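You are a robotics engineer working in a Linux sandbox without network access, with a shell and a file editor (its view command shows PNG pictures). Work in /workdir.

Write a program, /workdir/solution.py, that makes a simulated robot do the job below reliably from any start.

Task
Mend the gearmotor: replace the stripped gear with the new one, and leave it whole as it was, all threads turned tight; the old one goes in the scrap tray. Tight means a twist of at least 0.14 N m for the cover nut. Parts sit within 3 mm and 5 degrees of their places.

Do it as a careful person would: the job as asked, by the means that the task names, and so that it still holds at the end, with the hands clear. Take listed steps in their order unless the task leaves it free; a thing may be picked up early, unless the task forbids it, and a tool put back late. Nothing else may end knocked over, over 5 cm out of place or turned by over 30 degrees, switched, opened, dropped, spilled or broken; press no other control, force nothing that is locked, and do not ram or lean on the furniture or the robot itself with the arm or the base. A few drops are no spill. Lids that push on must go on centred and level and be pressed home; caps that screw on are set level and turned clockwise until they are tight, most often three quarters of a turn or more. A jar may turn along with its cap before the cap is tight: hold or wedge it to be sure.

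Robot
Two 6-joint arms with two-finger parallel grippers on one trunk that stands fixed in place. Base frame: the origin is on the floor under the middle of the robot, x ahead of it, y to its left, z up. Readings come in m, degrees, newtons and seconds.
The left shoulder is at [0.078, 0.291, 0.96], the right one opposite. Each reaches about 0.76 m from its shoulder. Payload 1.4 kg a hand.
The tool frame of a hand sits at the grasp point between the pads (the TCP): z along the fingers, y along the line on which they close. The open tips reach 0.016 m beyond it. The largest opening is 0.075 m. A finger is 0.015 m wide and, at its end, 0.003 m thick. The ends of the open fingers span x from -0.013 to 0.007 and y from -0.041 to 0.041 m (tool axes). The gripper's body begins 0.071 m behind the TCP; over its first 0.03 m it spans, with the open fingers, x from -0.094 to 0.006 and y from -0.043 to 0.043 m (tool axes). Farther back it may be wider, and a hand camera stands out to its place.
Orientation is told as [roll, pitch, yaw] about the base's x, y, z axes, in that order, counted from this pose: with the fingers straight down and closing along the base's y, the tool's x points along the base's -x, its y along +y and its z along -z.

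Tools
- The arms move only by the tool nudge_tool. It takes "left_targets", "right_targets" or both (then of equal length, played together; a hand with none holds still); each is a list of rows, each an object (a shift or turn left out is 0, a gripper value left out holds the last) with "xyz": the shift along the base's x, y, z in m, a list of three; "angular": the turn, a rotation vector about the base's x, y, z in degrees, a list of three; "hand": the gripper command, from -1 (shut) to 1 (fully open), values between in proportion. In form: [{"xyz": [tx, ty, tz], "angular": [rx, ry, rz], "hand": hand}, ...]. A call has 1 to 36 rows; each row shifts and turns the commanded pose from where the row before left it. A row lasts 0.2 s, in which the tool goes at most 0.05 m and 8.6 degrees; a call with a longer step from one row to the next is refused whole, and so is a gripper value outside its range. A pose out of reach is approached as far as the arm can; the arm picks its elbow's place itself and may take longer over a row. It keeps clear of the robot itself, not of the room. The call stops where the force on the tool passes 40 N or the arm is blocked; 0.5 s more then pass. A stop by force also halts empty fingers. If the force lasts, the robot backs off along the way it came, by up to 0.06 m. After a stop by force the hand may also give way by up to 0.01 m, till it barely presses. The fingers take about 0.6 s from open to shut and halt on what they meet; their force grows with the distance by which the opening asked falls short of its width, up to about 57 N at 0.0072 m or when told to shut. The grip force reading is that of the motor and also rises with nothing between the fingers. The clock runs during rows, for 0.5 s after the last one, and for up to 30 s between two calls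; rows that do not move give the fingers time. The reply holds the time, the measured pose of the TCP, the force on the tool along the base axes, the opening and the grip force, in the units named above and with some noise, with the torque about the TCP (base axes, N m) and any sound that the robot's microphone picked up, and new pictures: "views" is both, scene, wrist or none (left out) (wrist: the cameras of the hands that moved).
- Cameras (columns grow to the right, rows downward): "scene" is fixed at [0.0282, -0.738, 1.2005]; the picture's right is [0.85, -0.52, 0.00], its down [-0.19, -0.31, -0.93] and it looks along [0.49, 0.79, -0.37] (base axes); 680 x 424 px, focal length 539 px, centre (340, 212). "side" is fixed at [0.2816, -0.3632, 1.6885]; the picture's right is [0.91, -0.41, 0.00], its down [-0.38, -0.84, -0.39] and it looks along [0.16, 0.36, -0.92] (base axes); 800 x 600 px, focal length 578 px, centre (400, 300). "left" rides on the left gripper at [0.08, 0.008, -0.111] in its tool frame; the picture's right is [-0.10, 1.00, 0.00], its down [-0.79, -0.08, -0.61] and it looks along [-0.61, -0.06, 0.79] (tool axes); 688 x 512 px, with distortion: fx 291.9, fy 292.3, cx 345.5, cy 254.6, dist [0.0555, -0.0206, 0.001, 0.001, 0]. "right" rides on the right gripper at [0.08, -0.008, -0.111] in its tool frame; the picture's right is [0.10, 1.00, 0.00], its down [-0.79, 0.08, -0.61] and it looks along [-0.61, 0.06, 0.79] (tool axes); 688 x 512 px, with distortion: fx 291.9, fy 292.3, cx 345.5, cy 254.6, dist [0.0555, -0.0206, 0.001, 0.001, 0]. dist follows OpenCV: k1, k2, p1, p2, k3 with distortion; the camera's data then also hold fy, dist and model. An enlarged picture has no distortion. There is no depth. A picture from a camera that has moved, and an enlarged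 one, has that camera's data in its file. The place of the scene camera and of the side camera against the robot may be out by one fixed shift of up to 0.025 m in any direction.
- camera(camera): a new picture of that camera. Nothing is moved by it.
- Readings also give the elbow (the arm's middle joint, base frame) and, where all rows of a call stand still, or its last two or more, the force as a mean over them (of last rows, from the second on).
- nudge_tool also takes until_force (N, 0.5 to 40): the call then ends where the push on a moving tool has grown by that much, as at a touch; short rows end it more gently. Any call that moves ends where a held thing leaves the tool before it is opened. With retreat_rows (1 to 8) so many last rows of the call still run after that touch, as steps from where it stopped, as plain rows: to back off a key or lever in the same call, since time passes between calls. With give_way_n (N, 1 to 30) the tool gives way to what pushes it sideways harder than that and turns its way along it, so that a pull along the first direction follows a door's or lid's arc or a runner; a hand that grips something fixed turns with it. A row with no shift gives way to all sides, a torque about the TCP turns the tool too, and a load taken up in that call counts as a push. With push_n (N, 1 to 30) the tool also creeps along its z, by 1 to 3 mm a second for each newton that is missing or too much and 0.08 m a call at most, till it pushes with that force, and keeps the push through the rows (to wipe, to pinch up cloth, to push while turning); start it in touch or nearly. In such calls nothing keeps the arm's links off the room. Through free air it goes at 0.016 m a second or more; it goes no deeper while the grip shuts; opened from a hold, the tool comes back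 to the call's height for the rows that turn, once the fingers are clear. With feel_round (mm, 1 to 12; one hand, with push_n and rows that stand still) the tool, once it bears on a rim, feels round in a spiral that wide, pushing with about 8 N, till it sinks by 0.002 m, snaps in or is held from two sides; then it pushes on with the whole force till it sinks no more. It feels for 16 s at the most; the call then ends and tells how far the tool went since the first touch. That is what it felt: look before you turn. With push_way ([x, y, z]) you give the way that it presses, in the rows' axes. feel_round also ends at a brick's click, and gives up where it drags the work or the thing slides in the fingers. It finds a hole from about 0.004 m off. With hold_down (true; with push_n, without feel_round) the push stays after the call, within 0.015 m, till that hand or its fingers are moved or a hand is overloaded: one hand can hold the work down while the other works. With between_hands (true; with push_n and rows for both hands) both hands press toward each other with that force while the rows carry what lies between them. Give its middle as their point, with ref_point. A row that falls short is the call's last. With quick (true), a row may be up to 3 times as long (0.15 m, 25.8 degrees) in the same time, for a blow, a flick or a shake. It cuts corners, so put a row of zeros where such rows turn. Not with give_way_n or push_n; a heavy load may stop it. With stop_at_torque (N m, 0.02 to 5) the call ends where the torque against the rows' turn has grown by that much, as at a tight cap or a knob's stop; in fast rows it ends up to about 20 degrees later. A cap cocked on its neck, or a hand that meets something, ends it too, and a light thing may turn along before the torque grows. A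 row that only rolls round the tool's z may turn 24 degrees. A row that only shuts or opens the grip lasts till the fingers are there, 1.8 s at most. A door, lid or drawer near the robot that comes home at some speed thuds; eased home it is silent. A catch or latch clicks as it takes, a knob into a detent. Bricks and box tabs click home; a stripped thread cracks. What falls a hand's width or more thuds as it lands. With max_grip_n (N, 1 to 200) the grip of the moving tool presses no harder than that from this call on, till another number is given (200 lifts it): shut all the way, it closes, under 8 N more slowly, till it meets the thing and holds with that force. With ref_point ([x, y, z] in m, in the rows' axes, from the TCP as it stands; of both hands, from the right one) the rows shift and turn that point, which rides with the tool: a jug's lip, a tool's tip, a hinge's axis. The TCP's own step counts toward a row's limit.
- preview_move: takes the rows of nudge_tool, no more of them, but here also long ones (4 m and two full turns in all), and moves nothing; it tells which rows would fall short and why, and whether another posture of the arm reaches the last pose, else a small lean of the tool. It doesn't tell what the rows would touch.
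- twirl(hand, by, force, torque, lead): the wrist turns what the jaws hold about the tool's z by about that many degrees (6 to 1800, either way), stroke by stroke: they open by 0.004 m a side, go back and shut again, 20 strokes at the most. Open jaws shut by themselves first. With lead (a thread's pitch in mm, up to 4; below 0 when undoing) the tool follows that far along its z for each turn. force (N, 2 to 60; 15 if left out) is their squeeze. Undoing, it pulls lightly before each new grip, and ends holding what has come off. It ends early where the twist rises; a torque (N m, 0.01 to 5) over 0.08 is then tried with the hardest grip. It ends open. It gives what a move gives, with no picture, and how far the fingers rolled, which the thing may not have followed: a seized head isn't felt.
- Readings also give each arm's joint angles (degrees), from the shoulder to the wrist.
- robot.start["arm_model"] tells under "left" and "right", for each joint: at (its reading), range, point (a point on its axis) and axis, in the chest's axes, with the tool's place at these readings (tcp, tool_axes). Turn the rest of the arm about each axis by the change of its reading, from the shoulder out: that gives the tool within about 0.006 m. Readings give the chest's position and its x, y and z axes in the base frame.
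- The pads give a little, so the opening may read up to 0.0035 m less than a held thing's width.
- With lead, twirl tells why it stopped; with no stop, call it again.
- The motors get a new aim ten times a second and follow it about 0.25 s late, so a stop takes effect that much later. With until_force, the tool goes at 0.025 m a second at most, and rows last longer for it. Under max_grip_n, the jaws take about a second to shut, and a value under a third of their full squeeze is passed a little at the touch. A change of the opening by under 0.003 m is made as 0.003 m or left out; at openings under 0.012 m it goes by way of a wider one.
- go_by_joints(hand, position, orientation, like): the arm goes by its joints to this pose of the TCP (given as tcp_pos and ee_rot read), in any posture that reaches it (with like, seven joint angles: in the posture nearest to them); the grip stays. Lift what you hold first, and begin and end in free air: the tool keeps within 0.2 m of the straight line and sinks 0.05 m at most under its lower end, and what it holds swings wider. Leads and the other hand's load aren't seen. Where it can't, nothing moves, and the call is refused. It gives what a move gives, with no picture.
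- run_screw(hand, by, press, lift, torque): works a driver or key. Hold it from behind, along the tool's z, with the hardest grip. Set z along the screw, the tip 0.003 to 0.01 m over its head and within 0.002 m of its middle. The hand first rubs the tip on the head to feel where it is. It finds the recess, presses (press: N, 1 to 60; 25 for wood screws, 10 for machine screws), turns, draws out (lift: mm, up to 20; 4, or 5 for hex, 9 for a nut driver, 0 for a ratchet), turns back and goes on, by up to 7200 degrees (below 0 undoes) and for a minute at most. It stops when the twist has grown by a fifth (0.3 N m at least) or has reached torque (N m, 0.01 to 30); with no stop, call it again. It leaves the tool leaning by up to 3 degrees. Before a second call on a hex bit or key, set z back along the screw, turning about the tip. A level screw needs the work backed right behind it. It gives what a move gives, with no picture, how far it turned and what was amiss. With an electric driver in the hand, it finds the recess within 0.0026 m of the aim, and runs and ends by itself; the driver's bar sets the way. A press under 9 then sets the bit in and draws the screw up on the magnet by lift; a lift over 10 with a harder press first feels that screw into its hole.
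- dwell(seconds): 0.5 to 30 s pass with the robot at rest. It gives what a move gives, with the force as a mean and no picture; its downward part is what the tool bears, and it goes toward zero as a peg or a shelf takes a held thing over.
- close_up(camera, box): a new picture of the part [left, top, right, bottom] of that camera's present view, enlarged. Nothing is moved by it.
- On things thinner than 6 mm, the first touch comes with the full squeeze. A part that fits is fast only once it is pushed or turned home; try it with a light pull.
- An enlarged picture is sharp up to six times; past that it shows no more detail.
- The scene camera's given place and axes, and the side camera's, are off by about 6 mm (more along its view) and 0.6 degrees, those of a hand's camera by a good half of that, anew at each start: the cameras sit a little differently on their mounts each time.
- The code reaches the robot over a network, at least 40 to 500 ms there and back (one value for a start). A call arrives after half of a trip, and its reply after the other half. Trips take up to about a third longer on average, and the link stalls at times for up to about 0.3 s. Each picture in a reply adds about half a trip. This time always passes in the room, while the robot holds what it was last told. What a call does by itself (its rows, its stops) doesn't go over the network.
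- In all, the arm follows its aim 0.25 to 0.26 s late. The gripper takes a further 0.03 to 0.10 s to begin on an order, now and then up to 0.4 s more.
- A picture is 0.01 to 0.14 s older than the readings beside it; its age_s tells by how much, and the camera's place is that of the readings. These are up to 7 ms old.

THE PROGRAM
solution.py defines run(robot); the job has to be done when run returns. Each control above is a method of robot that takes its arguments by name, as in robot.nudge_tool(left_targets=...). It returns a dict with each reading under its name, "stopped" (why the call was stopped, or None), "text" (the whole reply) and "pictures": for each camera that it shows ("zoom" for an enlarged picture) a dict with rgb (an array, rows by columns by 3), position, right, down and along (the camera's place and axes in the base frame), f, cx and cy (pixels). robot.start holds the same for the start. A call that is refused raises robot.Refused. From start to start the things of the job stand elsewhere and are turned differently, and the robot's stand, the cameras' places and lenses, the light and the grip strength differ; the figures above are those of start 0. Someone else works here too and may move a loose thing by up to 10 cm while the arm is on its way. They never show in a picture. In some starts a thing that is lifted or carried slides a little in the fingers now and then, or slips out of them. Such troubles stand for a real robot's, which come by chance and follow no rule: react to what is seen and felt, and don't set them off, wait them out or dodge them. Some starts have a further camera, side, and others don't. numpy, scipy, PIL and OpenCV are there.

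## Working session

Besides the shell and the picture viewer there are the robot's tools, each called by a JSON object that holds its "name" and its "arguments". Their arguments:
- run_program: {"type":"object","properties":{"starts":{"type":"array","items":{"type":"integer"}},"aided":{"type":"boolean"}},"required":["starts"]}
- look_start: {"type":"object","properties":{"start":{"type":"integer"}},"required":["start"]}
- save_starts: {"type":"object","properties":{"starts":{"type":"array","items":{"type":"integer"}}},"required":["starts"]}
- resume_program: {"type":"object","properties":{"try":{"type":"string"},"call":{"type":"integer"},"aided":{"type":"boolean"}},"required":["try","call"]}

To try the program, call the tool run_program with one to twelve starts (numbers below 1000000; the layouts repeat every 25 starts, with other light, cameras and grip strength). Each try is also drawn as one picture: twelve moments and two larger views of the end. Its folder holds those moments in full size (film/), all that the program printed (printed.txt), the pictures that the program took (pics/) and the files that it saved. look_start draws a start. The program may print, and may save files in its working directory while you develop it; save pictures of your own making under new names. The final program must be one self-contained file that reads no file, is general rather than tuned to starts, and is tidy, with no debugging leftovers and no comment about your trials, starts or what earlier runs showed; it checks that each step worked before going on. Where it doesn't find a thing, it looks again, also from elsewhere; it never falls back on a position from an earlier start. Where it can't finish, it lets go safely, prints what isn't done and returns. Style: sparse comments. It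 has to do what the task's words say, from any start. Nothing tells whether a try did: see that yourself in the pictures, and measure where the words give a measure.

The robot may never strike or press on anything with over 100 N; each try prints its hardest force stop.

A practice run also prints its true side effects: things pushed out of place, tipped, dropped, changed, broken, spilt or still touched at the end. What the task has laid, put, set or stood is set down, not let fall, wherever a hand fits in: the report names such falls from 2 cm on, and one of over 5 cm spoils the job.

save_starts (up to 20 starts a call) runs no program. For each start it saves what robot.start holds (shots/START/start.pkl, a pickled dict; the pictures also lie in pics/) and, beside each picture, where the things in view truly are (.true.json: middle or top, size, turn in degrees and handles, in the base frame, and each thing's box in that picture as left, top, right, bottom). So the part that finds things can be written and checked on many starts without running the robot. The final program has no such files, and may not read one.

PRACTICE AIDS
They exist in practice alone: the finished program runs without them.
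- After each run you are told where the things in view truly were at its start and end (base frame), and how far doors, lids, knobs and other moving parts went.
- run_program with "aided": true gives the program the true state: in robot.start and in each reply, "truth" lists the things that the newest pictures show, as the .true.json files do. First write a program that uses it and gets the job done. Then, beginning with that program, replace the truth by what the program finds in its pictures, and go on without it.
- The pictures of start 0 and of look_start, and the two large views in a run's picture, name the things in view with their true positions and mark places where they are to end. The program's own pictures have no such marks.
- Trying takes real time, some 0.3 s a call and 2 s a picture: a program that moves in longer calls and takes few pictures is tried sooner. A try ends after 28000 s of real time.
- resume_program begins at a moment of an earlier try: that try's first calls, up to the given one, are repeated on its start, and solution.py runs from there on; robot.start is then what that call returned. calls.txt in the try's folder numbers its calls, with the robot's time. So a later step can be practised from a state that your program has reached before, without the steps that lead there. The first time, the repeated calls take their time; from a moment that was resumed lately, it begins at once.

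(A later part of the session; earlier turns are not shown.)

```bash
cd /workdir/dev; cat arm.py scene.py
```

```text
from parts import *
# ---------------------------------------------------------------- the arms

TIP = np.array([-1.0, 0.0, 16.0])
FRICTION = np.array([0.145, 0.33, 0.28, 0.28, 0.27, 0.145])  # how far each joint trails its command


class Trouble(Exception):
    """A step went wrong and may be tried again."""


class Lost(Exception):
    """The job can't be finished."""


def hand_turn(heading, pitch):
    """The hand with its camera looking along the heading, and its fingers leaning that way by the pitch."""
    return rot(Z * heading) @ rot(-Y * pitch) @ DOWN


def hand_at(tips, heading, pitch):
    R = hand_turn(heading, pitch)
    return pose(tips - R @ TIP, R)


class Arm:
    """An arm with its camera. It learns, from views of the motor, how far its readings are from the truth."""

    # Joint offsets, base shift, turn of the camera on the hand, and the play in the joints.
    DOUBT = np.r_[4.0, [2.5] * 5, 30.0, 30.0, 6.0, [0.5] * 3, 0.15, 0.25, 0.25, 0.4, 0.3, 0.3]

    def __init__(self, robot, side):
        self.robot, self.side, self.chain = robot, side, Chain(robot.start, side)
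        self.note(robot.start)
        self.command = self.reading.copy()
        self.whole = View(robot.start['pictures'][side])
        self.whole.balance()
        self.camera = inv(self.reading) @ self.whole.T
        self.error, self.doubt, self.fixed_at = np.zeros(18), np.diag(self.DOUBT ** 2), self.q
        self.lead = np.zeros(6)
        self.anchored, self.held, self.hold = False, None, None

    def note(self, reply):
        R = Rotation.from_euler('xyz', reply[self.side + '_ee_rot'], degrees=True).as_matrix()
        self.reading = pose(1000 * np.array(reply[self.side + '_tcp_pos']), R @ DOWN)
        self.q = self.chain.joints(self.reading)
        self.width = 1000 * reply[self.side + '_width']
        self.force = np.array(reply[self.side + '_contact_force'])
        self.torque = np.array(reply[self.side + '_torque'])
        self.reply = reply

    def truth(self, q, error=None):
        e = self.error if error is None else error
        return shifted(self.chain.frames(q + e[:6] + e[12:])[0], e[6:9]) @ pose(R=rot(e[9:12]))

    def joints_for(self, T):
        e = self.error
        return self.chain.joints(shifted(T @ pose(R=rot(-e[9:12])), -e[6:9]), 29 + e[2]) - e[:6] - e[12:]

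    def limits(self, q):
        """The joints' ranges. A stretched arm can't bend its wrist fully."""
        low, high = (self.chain.limits + [0.7, -0.7]).T
        high[3] = np.interp(q[2], (30, 45, 65), (79, 82, high[3]))
        return low, high

    def slack(self, T):
        """Roughly how many degrees the pose is clear of the arm's limits and of the other arm."""
        q = self.joints_for(T)
        low, high = self.limits(q)
        inward = -q[0] * np.sign(self.chain.base[1])
        return min((q - low).min(), (high - q).min(), q[2] - 37, 2.5 * (high[3] - q[3]) - 4, 68 - inward)

    @property
    def tool(self):
        return self.truth(self.q)

    @property
    def tips(self):
        return apply(self.tool, TIP)

    @property
    def load(self):
        return self.tool @ self.hold

    def eye(self, view=None):
        return self.truth(self.q if view is None else view.q) @ self.camera

    def rates(self, q, frame):
        """How a twist of a seen thing, in its own frame, follows from the arm's errors."""
        def seen(e):
            return inv(self.truth(q, e)) @ frame
        back = inv(seen(self.error))
        return np.array([untwist(back @ seen(self.error + 0.01 * e)) for e in np.eye(18)]).T / 0.01

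    def forget(self, view):
        """The play in the joints changes as they travel."""
        keep = np.r_[np.ones(12), np.full(6, 0.9 * np.exp(-norm(view.q - self.fixed_at) / 60))]
        self.doubt = self.doubt * np.outer(keep, keep) + np.diag((1 - keep ** 2) * self.DOUBT ** 2)
        self.error, self.fixed_at = self.error * keep, view.q

    def spread(self, view, frame):
        """The covariance of a known frame's pose in the view."""
        rates = self.rates(view.q, frame)
        return rates @ self.doubt @ rates.T + np.diag([0.3] * 3 + [0.1] * 3) ** 2

    def learn(self, view, frame, seen, info):
        """Correct the arm's errors, given the pose in the camera of a thing whose frame is known."""
        noise = np.linalg.inv(info) + np.diag([0.03] * 3 + [0.02] * 3) ** 2
        before = self.error.copy()
        for _ in range(3):
            rates = self.rates(view.q, frame)
            gain = self.doubt @ rates.T @ np.linalg.inv(rates @ self.doubt @ rates.T + noise)
            miss = untwist(inv(inv(self.eye(view)) @ frame) @ seen)
            self.error = before + gain @ (miss + rates @ (self.error - before))
        self.doubt, self.anchored = self.doubt - gain @ rates @ self.doubt, True

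    # Moving

    def follow(self, steps, rest=1, **options):
        """One row for each step: a true pose, an opening, or both. The commands lead the joints by their friction."""
        rows, q, longest = [], self.q, 3 if options.get('quick') else 1
        for step in steps:
            T, opening = step if isinstance(step, tuple) else (step, None) if np.ndim(step) else (None, step)
            row = {} if opening is None else {'hand': float(np.clip(opening / 37.5 - 1, -1, 1))}
            if T is None:
                rows.append(row)
                continue
            goal = self.joints_for(T)
            goal = np.clip(goal, *self.limits(goal))
            moves = np.abs(goal - q) > 0.06
            self.lead, q = moves * np.sign(goal - q) * FRICTION, np.where(moves, goal, q)
            T = self.chain.frames(q + self.lead)[0]
            shift, turn = (T[:3, 3] - self.command[:3, 3]) / 1000, turn_of(T[:3, :3] @ self.command[:3, :3].T)
            parts = int(max(norm(shift) / 0.049, norm(turn) / 8.55) / longest) + 1
            rows += [dict(row, xyz=(shift / parts).tolist(), angular=(turn / parts).tolist()) for _ in range(parts)]
            self.command = T
        rows += [{} for _ in range(rest)]
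        for first in range(0, len(rows), 36):
            self.note(self.robot.nudge_tool(**{self.side + '_targets': rows[first:first + 36]}, **options))
            if self.reply['stopped'] or 'as far as the arm can' in self.reply['text']:
                print('   follow:', [l for l in self.reply['text'].split('\n') if not l.startswith('chest') and not (l.startswith(('left_', 'right_')) and len(l) < 75)], 'q', self.q, 'cmd', self.chain.joints(self.command), (self.command - self.reading)[:3, 3])  # dev
                self.command = self.reading.copy()
                raise Trouble(self.reply['stopped'] or f'the {self.side} arm fell short')
        if norm((self.command - self.reading)[:3, 3]) > 30:
            print('   lags:', 'q', self.q, 'cmd', self.chain.joints(self.command), (self.command - self.reading)[:3, 3], self.force)  # dev
            raise Trouble(f'the {self.side} arm is held back')
        if self.held is not None and not self.grips(self.held):
            raise Trouble(f'the {self.held.name} slipped out')

    def grips(self, part):
        return part.width - 3.5 < self.width < part.width + 2.5

    def open(self, opening):
        """Ease off and open the fingers."""
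        self.held, start = None, self.tool
        self.follow([shifted(start, 0.3 * Z), (shifted(start, 0.4 * Z), opening)], rest=2)

    def trim(self, gain=0.3):
        """After a move through free air, take up what the joints lag beyond their friction."""
        command = self.chain.joints(self.command)
        excess = command - self.q - self.lead
        if norm(self.force) < 6:
            self.command = self.chain.frames(command - gain * excess)[0]

    def line(self, start, goal, speed):
        shift, turn = goal[:3, 3] - start[:3, 3], turn_of(goal[:3, :3] @ start[:3, :3].T)
        count = int(max(norm(shift) / (0.2 * speed), norm(turn) / 6)) + 1
        return [pose(start[:3, 3] + shift * s, rot(turn * s) @ start[:3, :3]) for s in np.arange(1, count + 1) / count]

    def sweep(self, start, goal, speed):
        """A path by the joints that keeps the height between that of both ends."""
        q0, q1 = self.joints_for(start), self.joints_for(goal)
        count = int(max(norm(goal[:3, 3] - start[:3, 3]) / (0.2 * speed), np.abs(q1 - q0).max() / 7)) + 1
        steps = []
        for s in np.arange(1, count + 1) / count:
            s = 0.7 * s + 0.15 * (1 - np.cos(np.pi * s))
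            steps.append(self.truth(q0 + s * (q1 - q0)))
            steps[-1][2, 3] = start[2, 3] + s * (goal[2, 3] - start[2, 3])
        return steps

    def go(self, T, speed=60.0, **options):
        self.follow(self.line(self.tool, T, speed), **options)

    def glide(self, T, height=4.0):
        """Steps onto a pose from a little over it. The hand turns about its load or its fingertips meanwhile,
        so that no joint sticks and each takes up its play on the same side every time."""
        goal, at = self.joints_for(T), apply(T, TIP if self.held is None else apply(self.hold, self.held.bore))

        def off(turn, share):
            return pose(at + share * height * Z, rot(share * rot(Z * goal[0]) @ turn)) @ shifted(T, -at)

        def ease(turn):
            return np.abs(self.joints_for(off(turn, 1)) - goal).min() - 9 * (self.slack(off(turn, 1)) < 1)

        turn = max(np.array(list(itertools.product([1.5], (-1.6, -0.8, 0.8, 1.6), (-1.5, 1.5)))), key=ease)
        return [off(turn, share) for share in (1, 1, 0.6, 0.25, 0)]

    def miss(self, T):
        return apply(T, TIP) - self.tips

    def place(self, T, within=1.2, speed=50.0, tries=3):
        """Move through free air until the fingertips are at the pose."""
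        for _ in range(tries):
            steps = self.glide(T)
            self.follow(self.line(self.tool, steps[0], speed) + steps[1:], rest=0)
            self.trim()
            if norm(self.miss(T) * [1, 1, 0.7]) < within:
                break

    # Seeing

    def steady(self):
        """Wait till the arm has stopped swinging."""
        for _ in range(4):
            before = self.reading
            self.follow([])
            if norm((self.reading - before)[:3, 3]) < 1.0:
                return

    def look(self, centre=None, zoom=1.0):
        """A view from the hand, enlarged round a point of the room if one is given."""
        if centre is None:
            self.steady()
            view = self.whole = View(self.robot.camera(camera=self.side)['pictures'][self.side], self.whole.gain)
            view.balance()
        else:
            half = self.whole.size / zoom / 2
            middle = np.clip(self.whole.project(apply(inv(self.eye()), centre)), half, self.whole.size - half)
            box = [int(round(x)) for x in np.r_[middle - half, middle + half]]
            view = View(self.robot.close_up(camera=self.side, box=box)['pictures']['zoom'], self.whole.gain)
        view.q, view.width = self.q, self.width
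        return view

    def in_view(self, view, but=None):
        """The hand and its load as bodies in the camera's frame."""
        bodies = [(finger_solids(view.width), inv(self.camera))]
        return bodies + ([(self.held.solids, inv(self.camera) @ self.hold)] if self.held not in (None, but) else [])

    def calibrate(self, views):
        """Find the open fingertips in enlarged views, and with them the camera's true place on the hand."""
        solids, along = finger_solids(views[0].width, True), np.r_[6 * self.camera[:3, 2], 0, 0, 0]
        spread = np.diag([3.5] * 3 + [0.01] * 3) ** 2 + np.outer(along, along)
        fits = [track([view], solids, inv(self.camera), spread) for view in views]
        T, _, best = max(fits, key=lambda fit: fit[2].mean())
        clear = [view for view, fit in zip(views, fits) if fit[2].mean() > best.mean() - 0.08]
        self.camera = inv(track(clear, solids, T, spread, rough=False)[0])
        return best.mean() > 0.65
from arm import *
# ---------------------------------------------------------------- the scene


def blobs(mask, least):
    _, _, stats, centres = cv2.connectedComponentsWithStats(mask.astype(np.uint8))
    return centres[1:][stats[1:, cv2.CC_STAT_AREA] >= least]


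def motor_guesses(view, eye):
    """Poses of the closed motor in the camera, from its two nuts and the bush between them."""
    tint = looks(cv2.blur(view.image, (3, 3)))
    rays = view.rays(blobs((tint[..., 1] < -0.17) & (np.abs(tint[..., 0] - 0.07) < 0.16), 15)[:30])
    triples = np.array(list(itertools.permutations(range(len(rays)), 3)), int).reshape(-1, 3)
    guesses = {}
    for tilt in range(-12, 13, 2):
        tilted = eye @ pose(R=rot(X * tilt))
        a, b, c = (on_level(tilted, rays, BENCH + height)[k] for k, height in zip(triples.T, (108, 105, 108)))
        scale = 2 * POST / norm(c - a, axis=1)
        miss = norm((a + (c - a) * (POST + SHAFT) / (2 * POST) - b)[:, :2], axis=1)
        cost = ((scale - 1) / 0.08) ** 2 + (miss / 5) ** 2 + (tilt / 6) ** 2
        for k in np.flatnonzero(cost < 14):
            top = eye[:3, 3] + scale[k] * ((a[k] + c[k]) / 2 - eye[:3, 3])
            guesses.setdefault(k, []).append((cost[k], inv(tilted) @ pose(top - 108 * Z, rot(Z * yaw_of(c[k] - a[k])))))
    return [T for _, T in sorted((min(tilts, key=rank) for tilts in guesses.values()), key=rank)[:8]]


class Scene:
    """The motor, the parts and a map of the bench."""

    CELL = 4.0

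    def __init__(self):
        self.motor, self.frame = None, frame_solids()
        self.frame_points = np.vstack([solid.rim() for solid in self.frame])
        self.nuts, self.cover, self.tray = [nut('first nut', -POST), nut('second nut', POST)], cover(), tray()
        self.old, self.new = gear('stripped gear', BROWN, 0, 19.0), gear('new gear', WHITE, 0, 19.25)
        self.gears = [gear('black gear', BLACK, 1, 19.9), gear('blue gear', BLUE, 2, 20.7),
                      gear('gold gear', BRASS, 3, 21.5, 14.0), gear('output gear', STEEL, 4, 22.3)]
        self.new.seated = False
        self.parts = [*self.nuts, self.cover, self.old, self.new, *self.gears, self.tray]
        x, y = np.meshgrid(np.arange(40, 900, self.CELL), np.arange(-800, 800, self.CELL), indexing='ij')
        self.cells = np.dstack([x, y, np.full(x.shape, BENCH)])
        self.mat, self.low = np.zeros(x.shape, bool), np.zeros(x.shape, bool)
        self.terrain = np.zeros((0, 3))

    @property
    def back(self):
        return self.motor[:3, 1] * np.sign(self.motor[:3, 1] @ self.motor[:3, 3])

    def where(self, part):
        return shifted(self.motor @ part.home, Z * part.rise) if part.seated else part.T

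    def bodies(self, motor, eye, but=None):
        """The parts in a camera's frame, given the motor's pose in it."""
        seated = [(p.solids, motor @ shifted(p.home, Z * p.rise)) for p in self.parts if p.seated and p is not but]
        return seated + [(p.solids, inv(eye) @ p.T) for p in self.parts if not p.seated and p.T is not None and p is not but]

    def fit_motor(self, arm, views, prior, spread):
        hand, eye = arm.in_view(views[0]), arm.eye(views[0])
        T, info, met = track(views, self.frame, prior, spread, lambda T: hand + self.bodies(T, eye))
        return T, info, met.mean()

    def anchor(self, arm, views):
        """Find the motor in an arm's views without knowing where it is."""
        spread = np.diag([5.0] * 3 + [4.0, 3.0, 2.0]) ** 2
        spread = pose_spread(spread, 100 * Z)
        fits = [(*self.fit_motor(arm, [view], guess, spread), view) for view in views for guess in motor_guesses(view, arm.eye(view))]
        fits = [fit for fit in fits if fit[2] > 0.6]
        if not fits:
            return False
        T, info, _, view = max(fits, key=lambda fit: fit[2])
        if self.motor is None:
            eye = arm.eye(view)
            seen = eye @ T
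            level = swing(seen[:3, 2], Z)
            centre = eye[:3, 3] + level @ (seen[:3, 3] - eye[:3, 3])
            self.motor = pose([*centre[:2], BENCH], level @ seen[:3, :3])
        arm.forget(view)
        arm.learn(view, self.motor, T, info)
        return True

    def fix(self, arm, views):
        """Correct the arm's errors by the motor, where enough of it shows."""
        view = views[0]
        arm.forget(view)
        prior = inv(arm.eye(view)) @ self.motor
        if view.inside(view.project(apply(prior, self.frame_points))).mean() < 0.2:
            return False
        before = arm.truth(view.q)  # dev
        for wider in (1, 9):
            spread = wider * arm.spread(view, self.motor)
            T, info, met = self.fit_motor(arm, views, prior, spread)
            jump = untwist(inv(prior) @ T)
            good = met > 0.52 + 0.02 * wider and jump @ np.linalg.solve(spread, jump) < 100
            if good:
                arm.doubt = arm.doubt * np.sqrt(wider)
                arm.learn(view, self.motor, T, info - np.linalg.inv(spread) + 1e-4 * np.eye(6))
                break
        print('   fix', arm.side, good, 'wide' * (wider > 1), round(met, 2), 'maha', round(jump @ np.linalg.solve(spread, jump), 1), 'dtool', arm.truth(view.q)[:3, 3] - before[:3, 3], turn_of(arm.truth(view.q)[:3, :3] @ before[:3, :3].T), view.q.round())  # dev
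        LOG.append(dict(side=arm.side, q=view.q, T=T, info=info - np.linalg.inv(spread), met=met, camera=arm.camera, motor=self.motor, held=arm.held and arm.held.name, force=arm.force))  # dev
        return good

    # The loose parts

    def around(self, arm, view, part=None):
        """All known bodies but one in a view's frame."""
        eye = arm.eye(view)
        motor = inv(eye) @ self.motor
        return arm.in_view(view, part) + [(self.frame, motor), ([STAND], inv(eye))] + self.bodies(motor, eye, part)

    def sight(self, arm, views, part, guess, spread):
        """Fit a part to views near a guess. Returns how well its edges bear it out (0..1), and its pose."""
        eye, others = arm.eye(views[0]), self.around(arm, views[0], part)
        spread = np.diag(np.array(spread, float) * [1, 1, 1, 1, 1, 1 if part.radius > 50 else 0.001]) ** 2
        T, _, met = track(views, part.solids, inv(eye) @ guess, spread, lambda T: others)
        # The part's size in the picture tells its distance only to about a hundredth.
        ray = eye[:3, :3] @ T[:3, 3]
        doubt = ((0.02 if part.radius > 50 else 0.012) * ray[2]) ** 2
        T = shifted(eye @ T, ray / ray[2] * (guess - eye @ T)[2, 3] * doubt / (doubt + spread[2, 2]))
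        print('   sight', part.name, 'met', round(met.min(), 2), 'd', untwist(inv(guess) @ T))  # dev
        return met.min(), T

    def tinted(self, arm, view, part, T):
        """Whether the view has the part's colour where the part would show."""
        T = inv(arm.eye(view)) @ T
        outline = view.project(apply(T, part.points))
        pixels = np.linspace(np.maximum(outline.min(0), 0), np.minimum(outline.max(0), view.size - 1), 40).T
        pixels = np.dstack(np.meshgrid(*pixels)).reshape(-1, 2)
        depth, stuff = cast([(part.solids, T)], np.zeros(3), view.rays(pixels))
        shows = (stuff == part.stuff) & (depth < cast(self.around(arm, view, part), np.zeros(3), view.rays(pixels))[0])
        print('   colour', round(view.sample(pixels[None], view.likeness(part.stuff))[0, shows].sum() / max(shows.sum(), 30), 2))  # dev
        return view.sample(pixels[None], view.likeness(part.stuff))[0, shows].sum() > 0.4 * max(shows.sum(), 30)

    def recognise(self, arm, views, part, guess, spread, unsure):
        """Like sight, but if unsure, try the other ways in which the part might lie."""
        def credit(fit, bias):
            """Nothing sinks into the bench. An overturned nut also shows the edges of an upright one, so it wins a tie."""
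            sunk = max(0.0, BENCH - 1 - apply(fit[1], part.points)[:, 2].min())
            return fit[0] - 0.03 * sunk + (0.06 if part in self.nuts and fit[1][2, 2] < -0.9 else bias), *fit

        mark, T = fit = self.sight(arm, views, part, guess, spread)
        if unsure and (part.dropped or 0.2 < mark < 0.8):
            foot = np.r_[apply(T if mark > 0.2 else guess, part.core)[:2], max(BENCH, apply(guess, part.points)[:, 2].min())]
            others = [credit(self.sight(arm, views, part, lying, (3, 3, 3, 9, 9, 0)), -0.06) for lying in part.lyings(foot)]
            _, mark, T = max([credit(fit, 0.0), *others], key=rank)
        return mark, T

    def hidden(self, part, T, eye):
        """The share of a part that the motor's frame or the robot's stand hides from a camera."""
        sights = apply(T, part.points[::5]) - eye[:3, 3]
        depth, _ = cast([(self.frame, self.motor), ([STAND], np.eye(4))], eye[:3, 3], unit(sights))
        return np.mean(depth < norm(sights, axis=1) - 3)

    def on_pin(self, arm, views, part):
        """How well the views bear out a part on its pin or stud, and how high it stands over its seat."""
        home, others = inv(arm.eye(views[0])) @ self.motor @ part.home, self.around(arm, views[0], part)
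        spread = np.diag([0.5, 0.5, 2.0, 0.5, 0.5, 0.5]) ** 2
        fits = [track(views, part.solids, home @ pose(Z * rise), spread, lambda T: others) for rise in np.arange(0, part.entry, 6)]
        fits = [(met.min(), (inv(home) @ T)[2, 3]) for T, _, met in fits]
        mark, rise = max(fits, key=lambda fit: fit[0] - 0.02 * abs(fit[1]))
        return mark, max(0.0, rise)

    def patches(self, arm, view, part, level=0.0):
        """Poses on a level where a view shows a patch of the part's colour and size, each with a mark up to 1."""
        pixels = np.dstack(np.meshgrid(np.arange(1.5, view.size[0], 4), np.arange(1.5, view.size[1], 4)))
        depth, stuff = (a.reshape(pixels.shape[:2]) for a in cast(self.around(arm, view, part), np.zeros(3), view.rays(pixels.reshape(-1, 2))))
        akin = [STEEL, WHITE] if part.stuff in (STEEL, WHITE) else [BRASS, BROWN] if part.stuff in (BRASS, BROWN) else [part.stuff]
        depth = np.where(np.isin(stuff, akin), 1.0, np.minimum(depth, 5000)).astype(np.float32)
        seen = apply(inv(arm.eye(view)), self.cells + Z * (level + part.middle))
        pixel = view.project(seen)
        shows = view.inside(pixel) & (view.sample(pixel / 4 - 0.4, cv2.erode(depth, np.ones((2, 2)))) > norm(seen, axis=-1) - 15)
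        shows &= seen[..., 2] > 0.5 * norm(seen, axis=-1)
        like = view.sample(pixel, view.likeness(part.stuff)) * shows
        local, behind = np.abs(apply(inv(self.motor), self.cells)), (self.cells - self.motor[:3, 3]) @ self.back
        allowed = (local[..., 0] < 135) & (local[..., 1] < (35 if level else 60))
        allowed |= (level == 0) & (self.gaps(self.mat | self.low) < min(part.radius, 50) + 16) & (norm(local, axis=-1) < 560) & (behind < 200)
        found, size = [], int(part.radius / self.CELL) + 5
        for turn in range(0, 360 if part is self.cover else 180, 10) if part.radius > 50 else (0,):
            corners = (rot(Z * turn) @ part.points.T).T[:, 1::-1] / self.CELL + size
            foot = cv2.fillConvexPoly(np.zeros((2 * size + 1,) * 2, np.float32), cv2.convexHull(np.rint(corners).astype(np.int32)), 1)
            ring = cv2.dilate(foot, np.ones((9, 9))) - cv2.dilate(foot, np.ones((3, 3)))
            inner, outer = ([cv2.filter2D(a.astype(np.float32), -1, k / k.sum()) for a in (like, shows)] for k in (foot, ring))
            mark = allowed * (inner[0] / (0.75 * inner[1] + 0.25) - outer[0] / (outer[1] + 0.1))
            peaks = np.argwhere((mark > 0.25) & (mark == cv2.dilate(mark, np.ones((size, size)))))
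            found += [(mark[i, j], pose(self.cells[i, j] + Z * level, rot(Z * turn))) for i, j in peaks]
        return sorted(found, key=lambda patch: -patch[0])

    # The bench

    def chart(self, view, eye):
        """Mark the cells of the bench that show bare in a view."""
        seen = apply(inv(eye), self.cells)
        pixel = view.project(seen)
        bare = cv2.erode(cv2.morphologyEx(view.mat().astype(np.uint8), cv2.MORPH_CLOSE, np.ones((3, 3))), np.ones((3, 3)))
        self.mat |= (view.sample(pixel, bare.astype(np.float32)) > 0.5) & view.inside(pixel) & (seen[..., 2] > 0.5 * norm(seen, axis=-1))

    def still_bare(self, arm, view, cells):
        """Whether nothing has come to lie on these cells; what has is taken off the chart."""
        seen = apply(inv(arm.eye(view)), self.cells[cells])
        pixel = view.project(seen)
        shows = view.inside(pixel, 4) & (cast(self.around(arm, view), np.zeros(3), unit(seen))[0] > norm(seen, axis=1))
        covered = shows & (view.sample(pixel[None], view.mat().astype(np.float32))[0] < 0.5)
        print('   bare', shows.mean().round(2), covered.sum(), 'of', len(covered))  # dev
        if covered.sum() < max(8, 0.08 * shows.sum()):
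            return True
        self.mat[cells] &= ~covered
        return False

    def footprint(self, part, T, margin=0.0):
        cells = np.rint((apply(T, part.points)[:, 1::-1] - self.cells[0, 0, 1::-1]) / self.CELL).astype(np.int32)
        return self.gaps(cv2.fillConvexPoly(np.zeros(self.mat.shape, np.uint8), cv2.convexHull(cells), 1) > 0) <= margin

    def gaps(self, free):
        return self.CELL * cv2.distanceTransform((~free).astype(np.uint8), cv2.DIST_L2, 5)

    def raise_terrain(self):
        """What isn't bare bench or a known thing counts as a heap that gets higher toward its middle."""
        local = apply(inv(self.motor), self.cells)
        behind = (self.cells - self.motor[:3, 3]) @ self.back
        known = (np.abs(local[..., 0]) < 136) & (np.abs(behind) < 50) | self.low
        hull = cv2.fillConvexPoly(np.zeros(self.mat.shape, np.uint8), cv2.convexHull(cv2.findNonZero(self.mat.astype(np.uint8))), 1)
        free = self.mat | known | (cv2.erode(hull, np.ones((5, 5))) == 0) & (behind < 0)
        gap = self.gaps(free)
        count, label = cv2.connectedComponents((~free).astype(np.uint8))
        deep = np.array([gap[label == k].max(initial=0) for k in range(count)])[label] > 45
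        height = np.where(deep, np.minimum(1.5 * gap + 5, 280), np.minimum(gap + 2, 22))
        keep = ~free & (gap < 200) & ((gap < 40) | (np.indices(gap.shape) % 2 == 0).all(0))
        self.terrain = np.vstack([(self.cells + height[..., None] * Z)[keep], STAND.rim()])

    def obstacles(self, near, but=()):
        things = [apply(self.where(p), p.points) for p in self.parts if p not in but and self.where(p) is not None]
        points = np.vstack([self.terrain, apply(self.motor, self.frame_points), *things])
        return points[norm(points[:, :2] - near[:2], axis=1) < 200]


LOG = []  # dev
```

```bash
cd /workdir/dev; cat parts.py kin.py; cat t_tr.py; cat full.py; cat use.sh lg.sh pr.sh
```

```text
from kin import *
# ---------------------------------------------------------------- the things
# The motor's frame lies on the bench under its middle: u toward the output gear, v across, z up.

BENCH = 740.0
POST, DECK, POST_TOP, STUD_TOP, COVER_TOP, SHAFT_TOP = 98.0, 51.0, 93.0, 106.7, 99.0, 117.0
THREAD, THREAD_START = 0.8, 4.8
PINS = [(-57.3, 53.0, 68.0), (-31.4, 60.0, 75.0), (-4.9, 67.0, 82.0), (22.5, 74.0, 89.0), (51.3, 81.0, 90.0)]
SHAFT = PINS[4][0]


def frame_solids():
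    solids = [block((-130, 130), (-45, 45), (0, 8), STEEL, 1), block((-108, 108), (-26, 26), (46, 51), STEEL, 1),
              Round(-80.4, 0, 5, 51, 58.5, HIDDEN, False)]
    for s in (-1, 1):
        solids += [block((100 * s, 120 * s), (-30, 30), (6, 46), BLUE, 2),
                   block((108 * s, 120 * s), (-30, 30), (46, 51), BLUE, 1.2),
                   Round(POST * s, 0, 5, 51, POST_TOP, STEEL), Round(POST * s, 0, 2.5, POST_TOP, STUD_TOP - 1.5, STEEL)]
        for t in (-1, 1):
            solids += [block((103 * s, 120 * s), (15 * t, 25 * t), (51, 55), BLACK, 1),
                       Round(114 * s, 20 * t, 2.9, 55.9, 56, STEEL), Round(123 * s, 38 * t, 3.4, 8.8, 9, STEEL)]
    for u, seat, top in PINS:
        solids += [Round(u, 0, 4.1, 51, seat, STEEL), Round(u, 0, 2, seat, top - 0.7, STEEL)]
    return solids


class Part:
    """A loose part. The fingertips hold it at a height above its foot, where its neck is so wide.
    Its entry is the height above its seat at which it meets its pin. A round part that was dropped
    may lie at one of its resting tilts, and is then held across its girth."""

    def __init__(self, name, stuff, solids, home, height, neck, radius, entry=0.0, girth=0.0, rests=()):
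        self.name, self.stuff, self.solids, self.home = name, stuff, solids, home
        self.height, self.neck, self.radius, self.entry, self.girth, self.rests = height, neck, radius, entry, girth, rests
        self.points, self.core = np.vstack([solid.rim() for solid in solids]), solids[0].centre
        self.bore = SHAFT * X if name == 'cover' else np.zeros(3)
        self.middle = min(self.core[2] + 2, 17.0)
        self.seated, self.T, self.last, self.berth = home is not None, None, None, None
        self.rise, self.square, self.dropped, self.fallen, self.decoys = 0.0, True, False, False, []

    @property
    def width(self):
        return self.girth if self.fallen else self.neck

    @property
    def at_home(self):
        return self.seated and self.rise < 0.28 * self.entry

    def lose(self, last, dropped=False):
        """It has to be looked for, beginning at its last pose."""
        self.last, self.T, self.seated, self.dropped = last, None, False, self.dropped or dropped

    def canted(self, by):
        """How it comes to lie when fingers that lean sideways by an angle shut on it."""
        return pose(Z * self.height, rot(X * by)) @ pose(-Z * self.height)

    def lyings(self, point):
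        """The poses other than upright in which it might lie on a point."""
        for tilt in (17, *self.rests * self.dropped) if self.rests else ():
            for azimuth in range(0, 360, {17: 60, 180: 360}.get(tilt, 30)):
                T = pose(point, rot(rot(Z * azimuth) @ X * tilt)) @ pose(-self.core)
                yield shifted(T, Z * (point[2] - apply(T, self.points)[:, 2].min()))


def gear(name, stuff, pin, radius, pinion=12.0):
    u, seat, top = PINS[pin]
    metal = stuff in (STEEL, BRASS)
    solids, bore = [Round(0, 0, radius, 0, 4.9, SHADE) if metal else Round(0, 0, radius, 0, 5, stuff)], stuff if metal else SHADE
    if metal:  # only their faces have their own colour, the flanks mirror the mat
        solids += [Round(0, 0, radius, 4.9, 5, stuff, False), Round(0, 0, radius - 0.1, -0.05, 0, stuff, False)]
    solids += [Round(0, 0, 2.2, -0.1, 0, bore, samples=24)]
    if u == SHAFT:
        solids += [Round(0, 0, 7.1, 5, 11, stuff), Round(0, 0, 3, 11, 35.3, stuff), Round(0, 0, 2.2, 35.9, 36, stuff)]
        return Part(name, stuff, solids, pose([u, 0, seat]), 20, 6, radius, top - seat, 2 * radius - 2, (122,))
    solids += [Round(0, 0, pinion / 2 + 1, 5, 14.9, stuff, False), Round(0, 0, 2.2, 14.9, 15, bore, samples=24)]
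    return Part(name, stuff, solids, pose([u, 0, seat]), 6, pinion, radius, top - seat, 2 * radius - 2, (142, 180))


def cover():
    rib = block((-60, 30.1), (-4.1, 4.1), (4, 16), STEEL, 1.2)
    rib.sharp = True
    solids = [block((-108, 108), (-14, 14), (0, 6), STEEL), rib, Round(SHAFT, 0, 8, 6, 11, BRASS),
              Round(SHAFT, 0, 3.5, 10.95, 11.05, SHADE), *(Round(u, 0, 3, 5.95, 6.05, MAT) for u in (-POST, POST))]
    return Part('cover', STEEL, solids, pose([0, 0, POST_TOP]), 7.5, 8, 109, SHAFT_TOP - POST_TOP)


def nut(name, u):
    solids = [Round(0, 0, *sizes, BRASS) for sizes in ((10, 4.4, 12.8), (6, 0, 4.4), (2.5, 12.9, 13), (3.4, -0.1, 0))]
    return Part(name, BRASS, solids, pose([u, 0, COVER_TOP]), 4.5, 20, 10, STUD_TOP - COVER_TOP, 20, (48, 90, 180))


def tray():
    walls = [block((-65, 65), (44 * s, 50 * s), (0, 35), RED) for s in (-1, 1)]
    walls += [block((59 * s, 65 * s), (-50, 50), (0, 35), RED) for s in (-1, 1)]
    return Part('scrap tray', RED, walls + [block((-65, 65), (-50, 50), (0, 4), RED, tracked=False)], None, 0, 0, 82)


def finger_solids(width, calibrating=False):
    """The gripper in the tool frame, as the hand camera sees it."""
    tip = [(4.5, 0.1, 16), (-5.8, 0.1, 16), (4.5, 1.9, 16), (-5.8, 1.9, 16), (6, 0.1, 14.5), (6, 2.4, 14.5),
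           (6, -0.2, -8), (6, 6.4, -8), (-22.1, -0.2, -8), (-22.1, 4, -8)]
    root = [(7, -0.7, -3), (7, 7, -3), (-20, -0.7, -3), (-20, 7, -3), (7, 0, -55), (7, 38, -48), (-92, 0, -55), (-92, 38, -48)]
    solids = [block((-96, 10), (-48, 48), (-150, -53), HIDDEN, tracked=False)]
    for s in (-1, 1):
        solids += [Hull((np.array(tip) + Y * width / 2) * [1, s, 1], BLACK if calibrating else HIDDEN, tracked=calibrating),
                   Hull((np.array(root) + Y * width / 2) * [1, s, 1], HIDDEN, tracked=False)]
    return solids


def hand_clearance(T, opening, points):
    """The least distance of points from the hand at a pose."""
    p = apply(inv(T), points)
    p = p[(norm(p - [-10, 0, -60], axis=1) < 190)]
    if not len(p):
        return 60.0
    beside = np.c_[p[:, 0], np.abs(p[:, 1]) - opening / 2, p[:, 2]]
    return min(60.0, *(s.distance(beside).min() for s in FINGER), *(s.distance(p).min() for s in HAND))


FINGER = finger_solids(0.0)[-2:]
HAND = [block((-96, 10), (-48, 48), (-240, -53), HIDDEN), block((55, 110), (-30, 30), (-150, -95), HIDDEN)]
HAND_POINTS = np.vstack([solid.points for solid in FINGER + HAND])
STAND = block((-100, 172), (-444, 444), (803, 865), HIDDEN, tracked=False)  # the plate that carries the arms
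from geo import *
# ---------------------------------------------------------------- kinematics


class Chain:
    """One arm's links. Angles: azimuth, shoulder, elbow, wrist pitch, wrist tilt, roll."""

    def __init__(self, start, side):
        model = start['arm_model'][side]
        point = 1000 * (np.array(model['point']) + start['chest position'])
        tcp = 1000 * (np.array(model['tcp']) + start['chest position'])
        tool = np.array(model['tool_axes'])
        self.base = np.r_[point[0, :2], point[1, 2]]
        self.shoulder = norm(point[1] - self.base)
        self.upper, self.fore = norm(point[3] - point[1]), norm(point[4] - point[3])
        self.drop = norm(np.cross(point[4] - point[5], model['axis'][5]))
        self.wrist = np.array([tool[0] @ (point[6] - tcp), 0, tool[2] @ (point[5] - tcp)])
        self.bend = model['at'][3] - angle_between(point[3] - point[1], point[4] - point[3])
        self.limits = np.array(model['range'], float)[[0, 1, 3, 4, 5, 6]]
        if model['axis'][0][2] < 0:
            self.limits[0] = -self.limits[0, ::-1]

    def joints(self, T, elbow=0.0):
        """Joint angles for a tool pose. If it is too far off, the elbow stays bent by the given angle."""
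        wrist = apply(T, self.wrist) - self.base
        azimuth = np.arctan2(wrist[1], wrist[0])
        out = np.array([np.cos(azimuth), np.sin(azimuth), 0])
        across, z = np.array([-out[1], out[0], 0]), T[:3, 2]
        pitch = np.arctan2(z @ out, z[2]) % (2 * np.pi)
        r = wrist @ out - self.shoulder - self.drop * np.sin(pitch)
        h = wrist[2] - self.drop * np.cos(pitch)
        span = np.hypot(r, h)
        bend = np.arccos(np.clip((span ** 2 - self.upper ** 2 - self.fore ** 2) / (2 * self.upper * self.fore), -1, 1))
        bend = max(bend, np.radians(elbow - self.bend))
        lean = np.arctan2(r, h) - np.arctan2(self.fore * np.sin(bend), self.upper + self.fore * np.cos(bend))
        hinge = np.cos(pitch) * out - np.sin(pitch) * Z
        roll = np.arctan2(-T[:3, 1] @ hinge, T[:3, 0] @ hinge)
        q = np.degrees([azimuth, lean, bend, pitch - lean - bend, np.arcsin(np.clip(z @ across, -1, 1)), roll])
        return q + [0, 0, self.bend, -self.bend, 90, 0]

    def frames(self, q):
        """The tool pose for joint angles, with a point and the direction of each joint's axis."""
        links = [(self.base, Z, q[0]), (self.shoulder * X, Y, q[1]), (self.upper * Z, Y, q[2] - self.bend),
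                 (self.fore * Z, Y, q[3] + self.bend), (self.drop * Z, -X, q[4] - 90), (0 * Z, Z, q[5])]
        T, points, axes = np.eye(4), [], []
        for offset, axis, angle in links:
            T = T @ pose(offset, rot(axis * angle))
            points.append(T[:3, 3])
            axes.append(T[:3, :3] @ axis)
        return T @ pose(-self.wrist), np.array(points), np.array(axes)
from t_reach import *
for run in ('036_start142','031_start117','036_start141','036_start148','036_start146'):
    h=load(run,7); sc=h.scene; p=sc.old; sc.raise_terrain(); print(run,sc.tray.T[:3,3],yaw_of(sc.tray.T[:3,0]))
    for v in (-12,0,12):
        row=''
        for u in (-25,0,25):
            T=sc.tray.T@pose([u,v,4]); m,a,hold=quiet(h.choose,p,[T]); G=h.way(a,p,T,hold)[1]; H=G@inv(hold)
            row+=f' {m:5.2f}{a.side[0]}{angle_between(hold[2,:3],-Z):02.0f} h{yaw_of(G[:3,0]):4.0f} hid{sc.hidden(p,T,shifted(H,30*Z)@a.camera):.1f} cl{hand_clearance(H,23,sc.obstacles(T[:3,3],[p])):3.0f} |'
        print(v,row)
"""Runs the job with logs, and saves the state after each step so that a try can be resumed."""
import job
from job import *
import pickle,traceback,time,os,json
np.set_printoptions(suppress=True,linewidth=220,precision=2,legacy='1.25')
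class Counted:
    def __init__(s,robot,n=0): s.robot,s.n,s.start,s.Refused=robot,n,robot.start,robot.Refused
    def __getattr__(s,k):
        f=getattr(s.robot,k)
        def g(**a): s.n+=1; return f(**a)
        return g
def dump(h,name):
    keep=[(a.robot,a.reply) for a in h.arms]; r=h.robot; h.robot=None; w=[a.whole.image for a in h.arms]; cells=h.scene.cells; h.scene.cells=None
    for a in h.arms: a.robot=a.reply=a.whole.image=None
    pickle.dump(h,open(name,'wb'))
    for a,(x,y),im in zip(h.arms,keep,w): a.robot,a.reply,a.whole.image=x,y,im
    h.robot=r; h.scene.cells=cells
def restore(robot,path):
    o=pickle.load(open('/workdir/runs/'+path,'rb')); h=Job.__new__(Job); h.robot=robot; sc=h.scene=Scene(); h.arms=[]; h.busy=None
    for k in('motor','mat','low','terrain'): setattr(sc,k,getattr(o.scene,k))
    P={p.name:p for p in sc.parts}
    for p in o.scene.parts:
        for k in('seated','T','last','berth','rise','square','decoys','dropped','fallen'): setattr(P[p.name],k,getattr(p,k,False))
    for b in o.arms:
        a=Arm.__new__(Arm); a.__dict__.update(b.__dict__); a.robot=robot; a.note(robot.start); a.held=b.held and P[b.held.name]; h.arms.append(a)
        if b is o.busy: h.busy=a
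    return h
def dump_shots():
    pickle.dump(dict(log=LOG),open('log.pkl','wb'))
def run(robot,state=None,first=0,last=99):
    robot=Counted(robot); t0=time.time()
    h=Job(robot) if state is None else restore(robot,state); todo=h.plan()
    try:
        if state is None: h.prepare()
        for k in range(first,min(last+1,len(todo))):
            dump(h,f'state{k}.pkl'); print(f'STEP {k} call {robot.n} real {time.time()-t0:.0f}',flush=True)
            h.insist(*todo[k])
        print('DONE')
    except Exception: traceback.print_exc(file=__import__('sys').stdout)
    try: h.withdraw()
    except Exception: traceback.print_exc(file=__import__('sys').stdout)
    dump_shots()
    print('\n'*3+'.'*1500)
#!/bin/bash
d=/workdir/dev/snap/$(date +%d%H%M%S); mkdir -p $d; cd /workdir/dev
cp geo.py kin.py parts.py arm.py scene.py hands.py job.py full.py keep.py $1.py $d/ 2>/dev/null
cat > /workdir/solution.py <<EOF
import sys
sys.path.insert(0,'$d')
from $1 import run
EOF
#!/bin/bash
# usage: lg.sh run from to [all]
f=/workdir/runs/$1/printed.txt
sed -n "/^STEP $2 /,/^STEP $3 /p" $f | grep -v 'sight .* met 0\.[0-3]' | { if [ "$4" = all ]; then cat; else grep -v '^   \(fix\|shot\|choose\|bare\)'; fi; } | grep -v ' rise [0-9.]* \(False \)\?\[' | sed 's/ T \[\([^]]*\)\]/ T[\1]/; s/  */ /g; s/"[a-z]* joints allow[^"]*", //' | cut -c1-${W:-200} | grep -v '^\.\.\.'
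#!/bin/bash
# usage: pr.sh run [first line] [last line]
grep -v 'sight .* met' /workdir/runs/$1/printed.txt | grep -v '^   \(fix\|choose\|bare\|colour\|anchor\)' | grep -v '^\.\.\.\|^$' | sed 's/  */ /g' | cut -c1-${W:-150} | sed -n "${2:-1},${3:-80}p"
```

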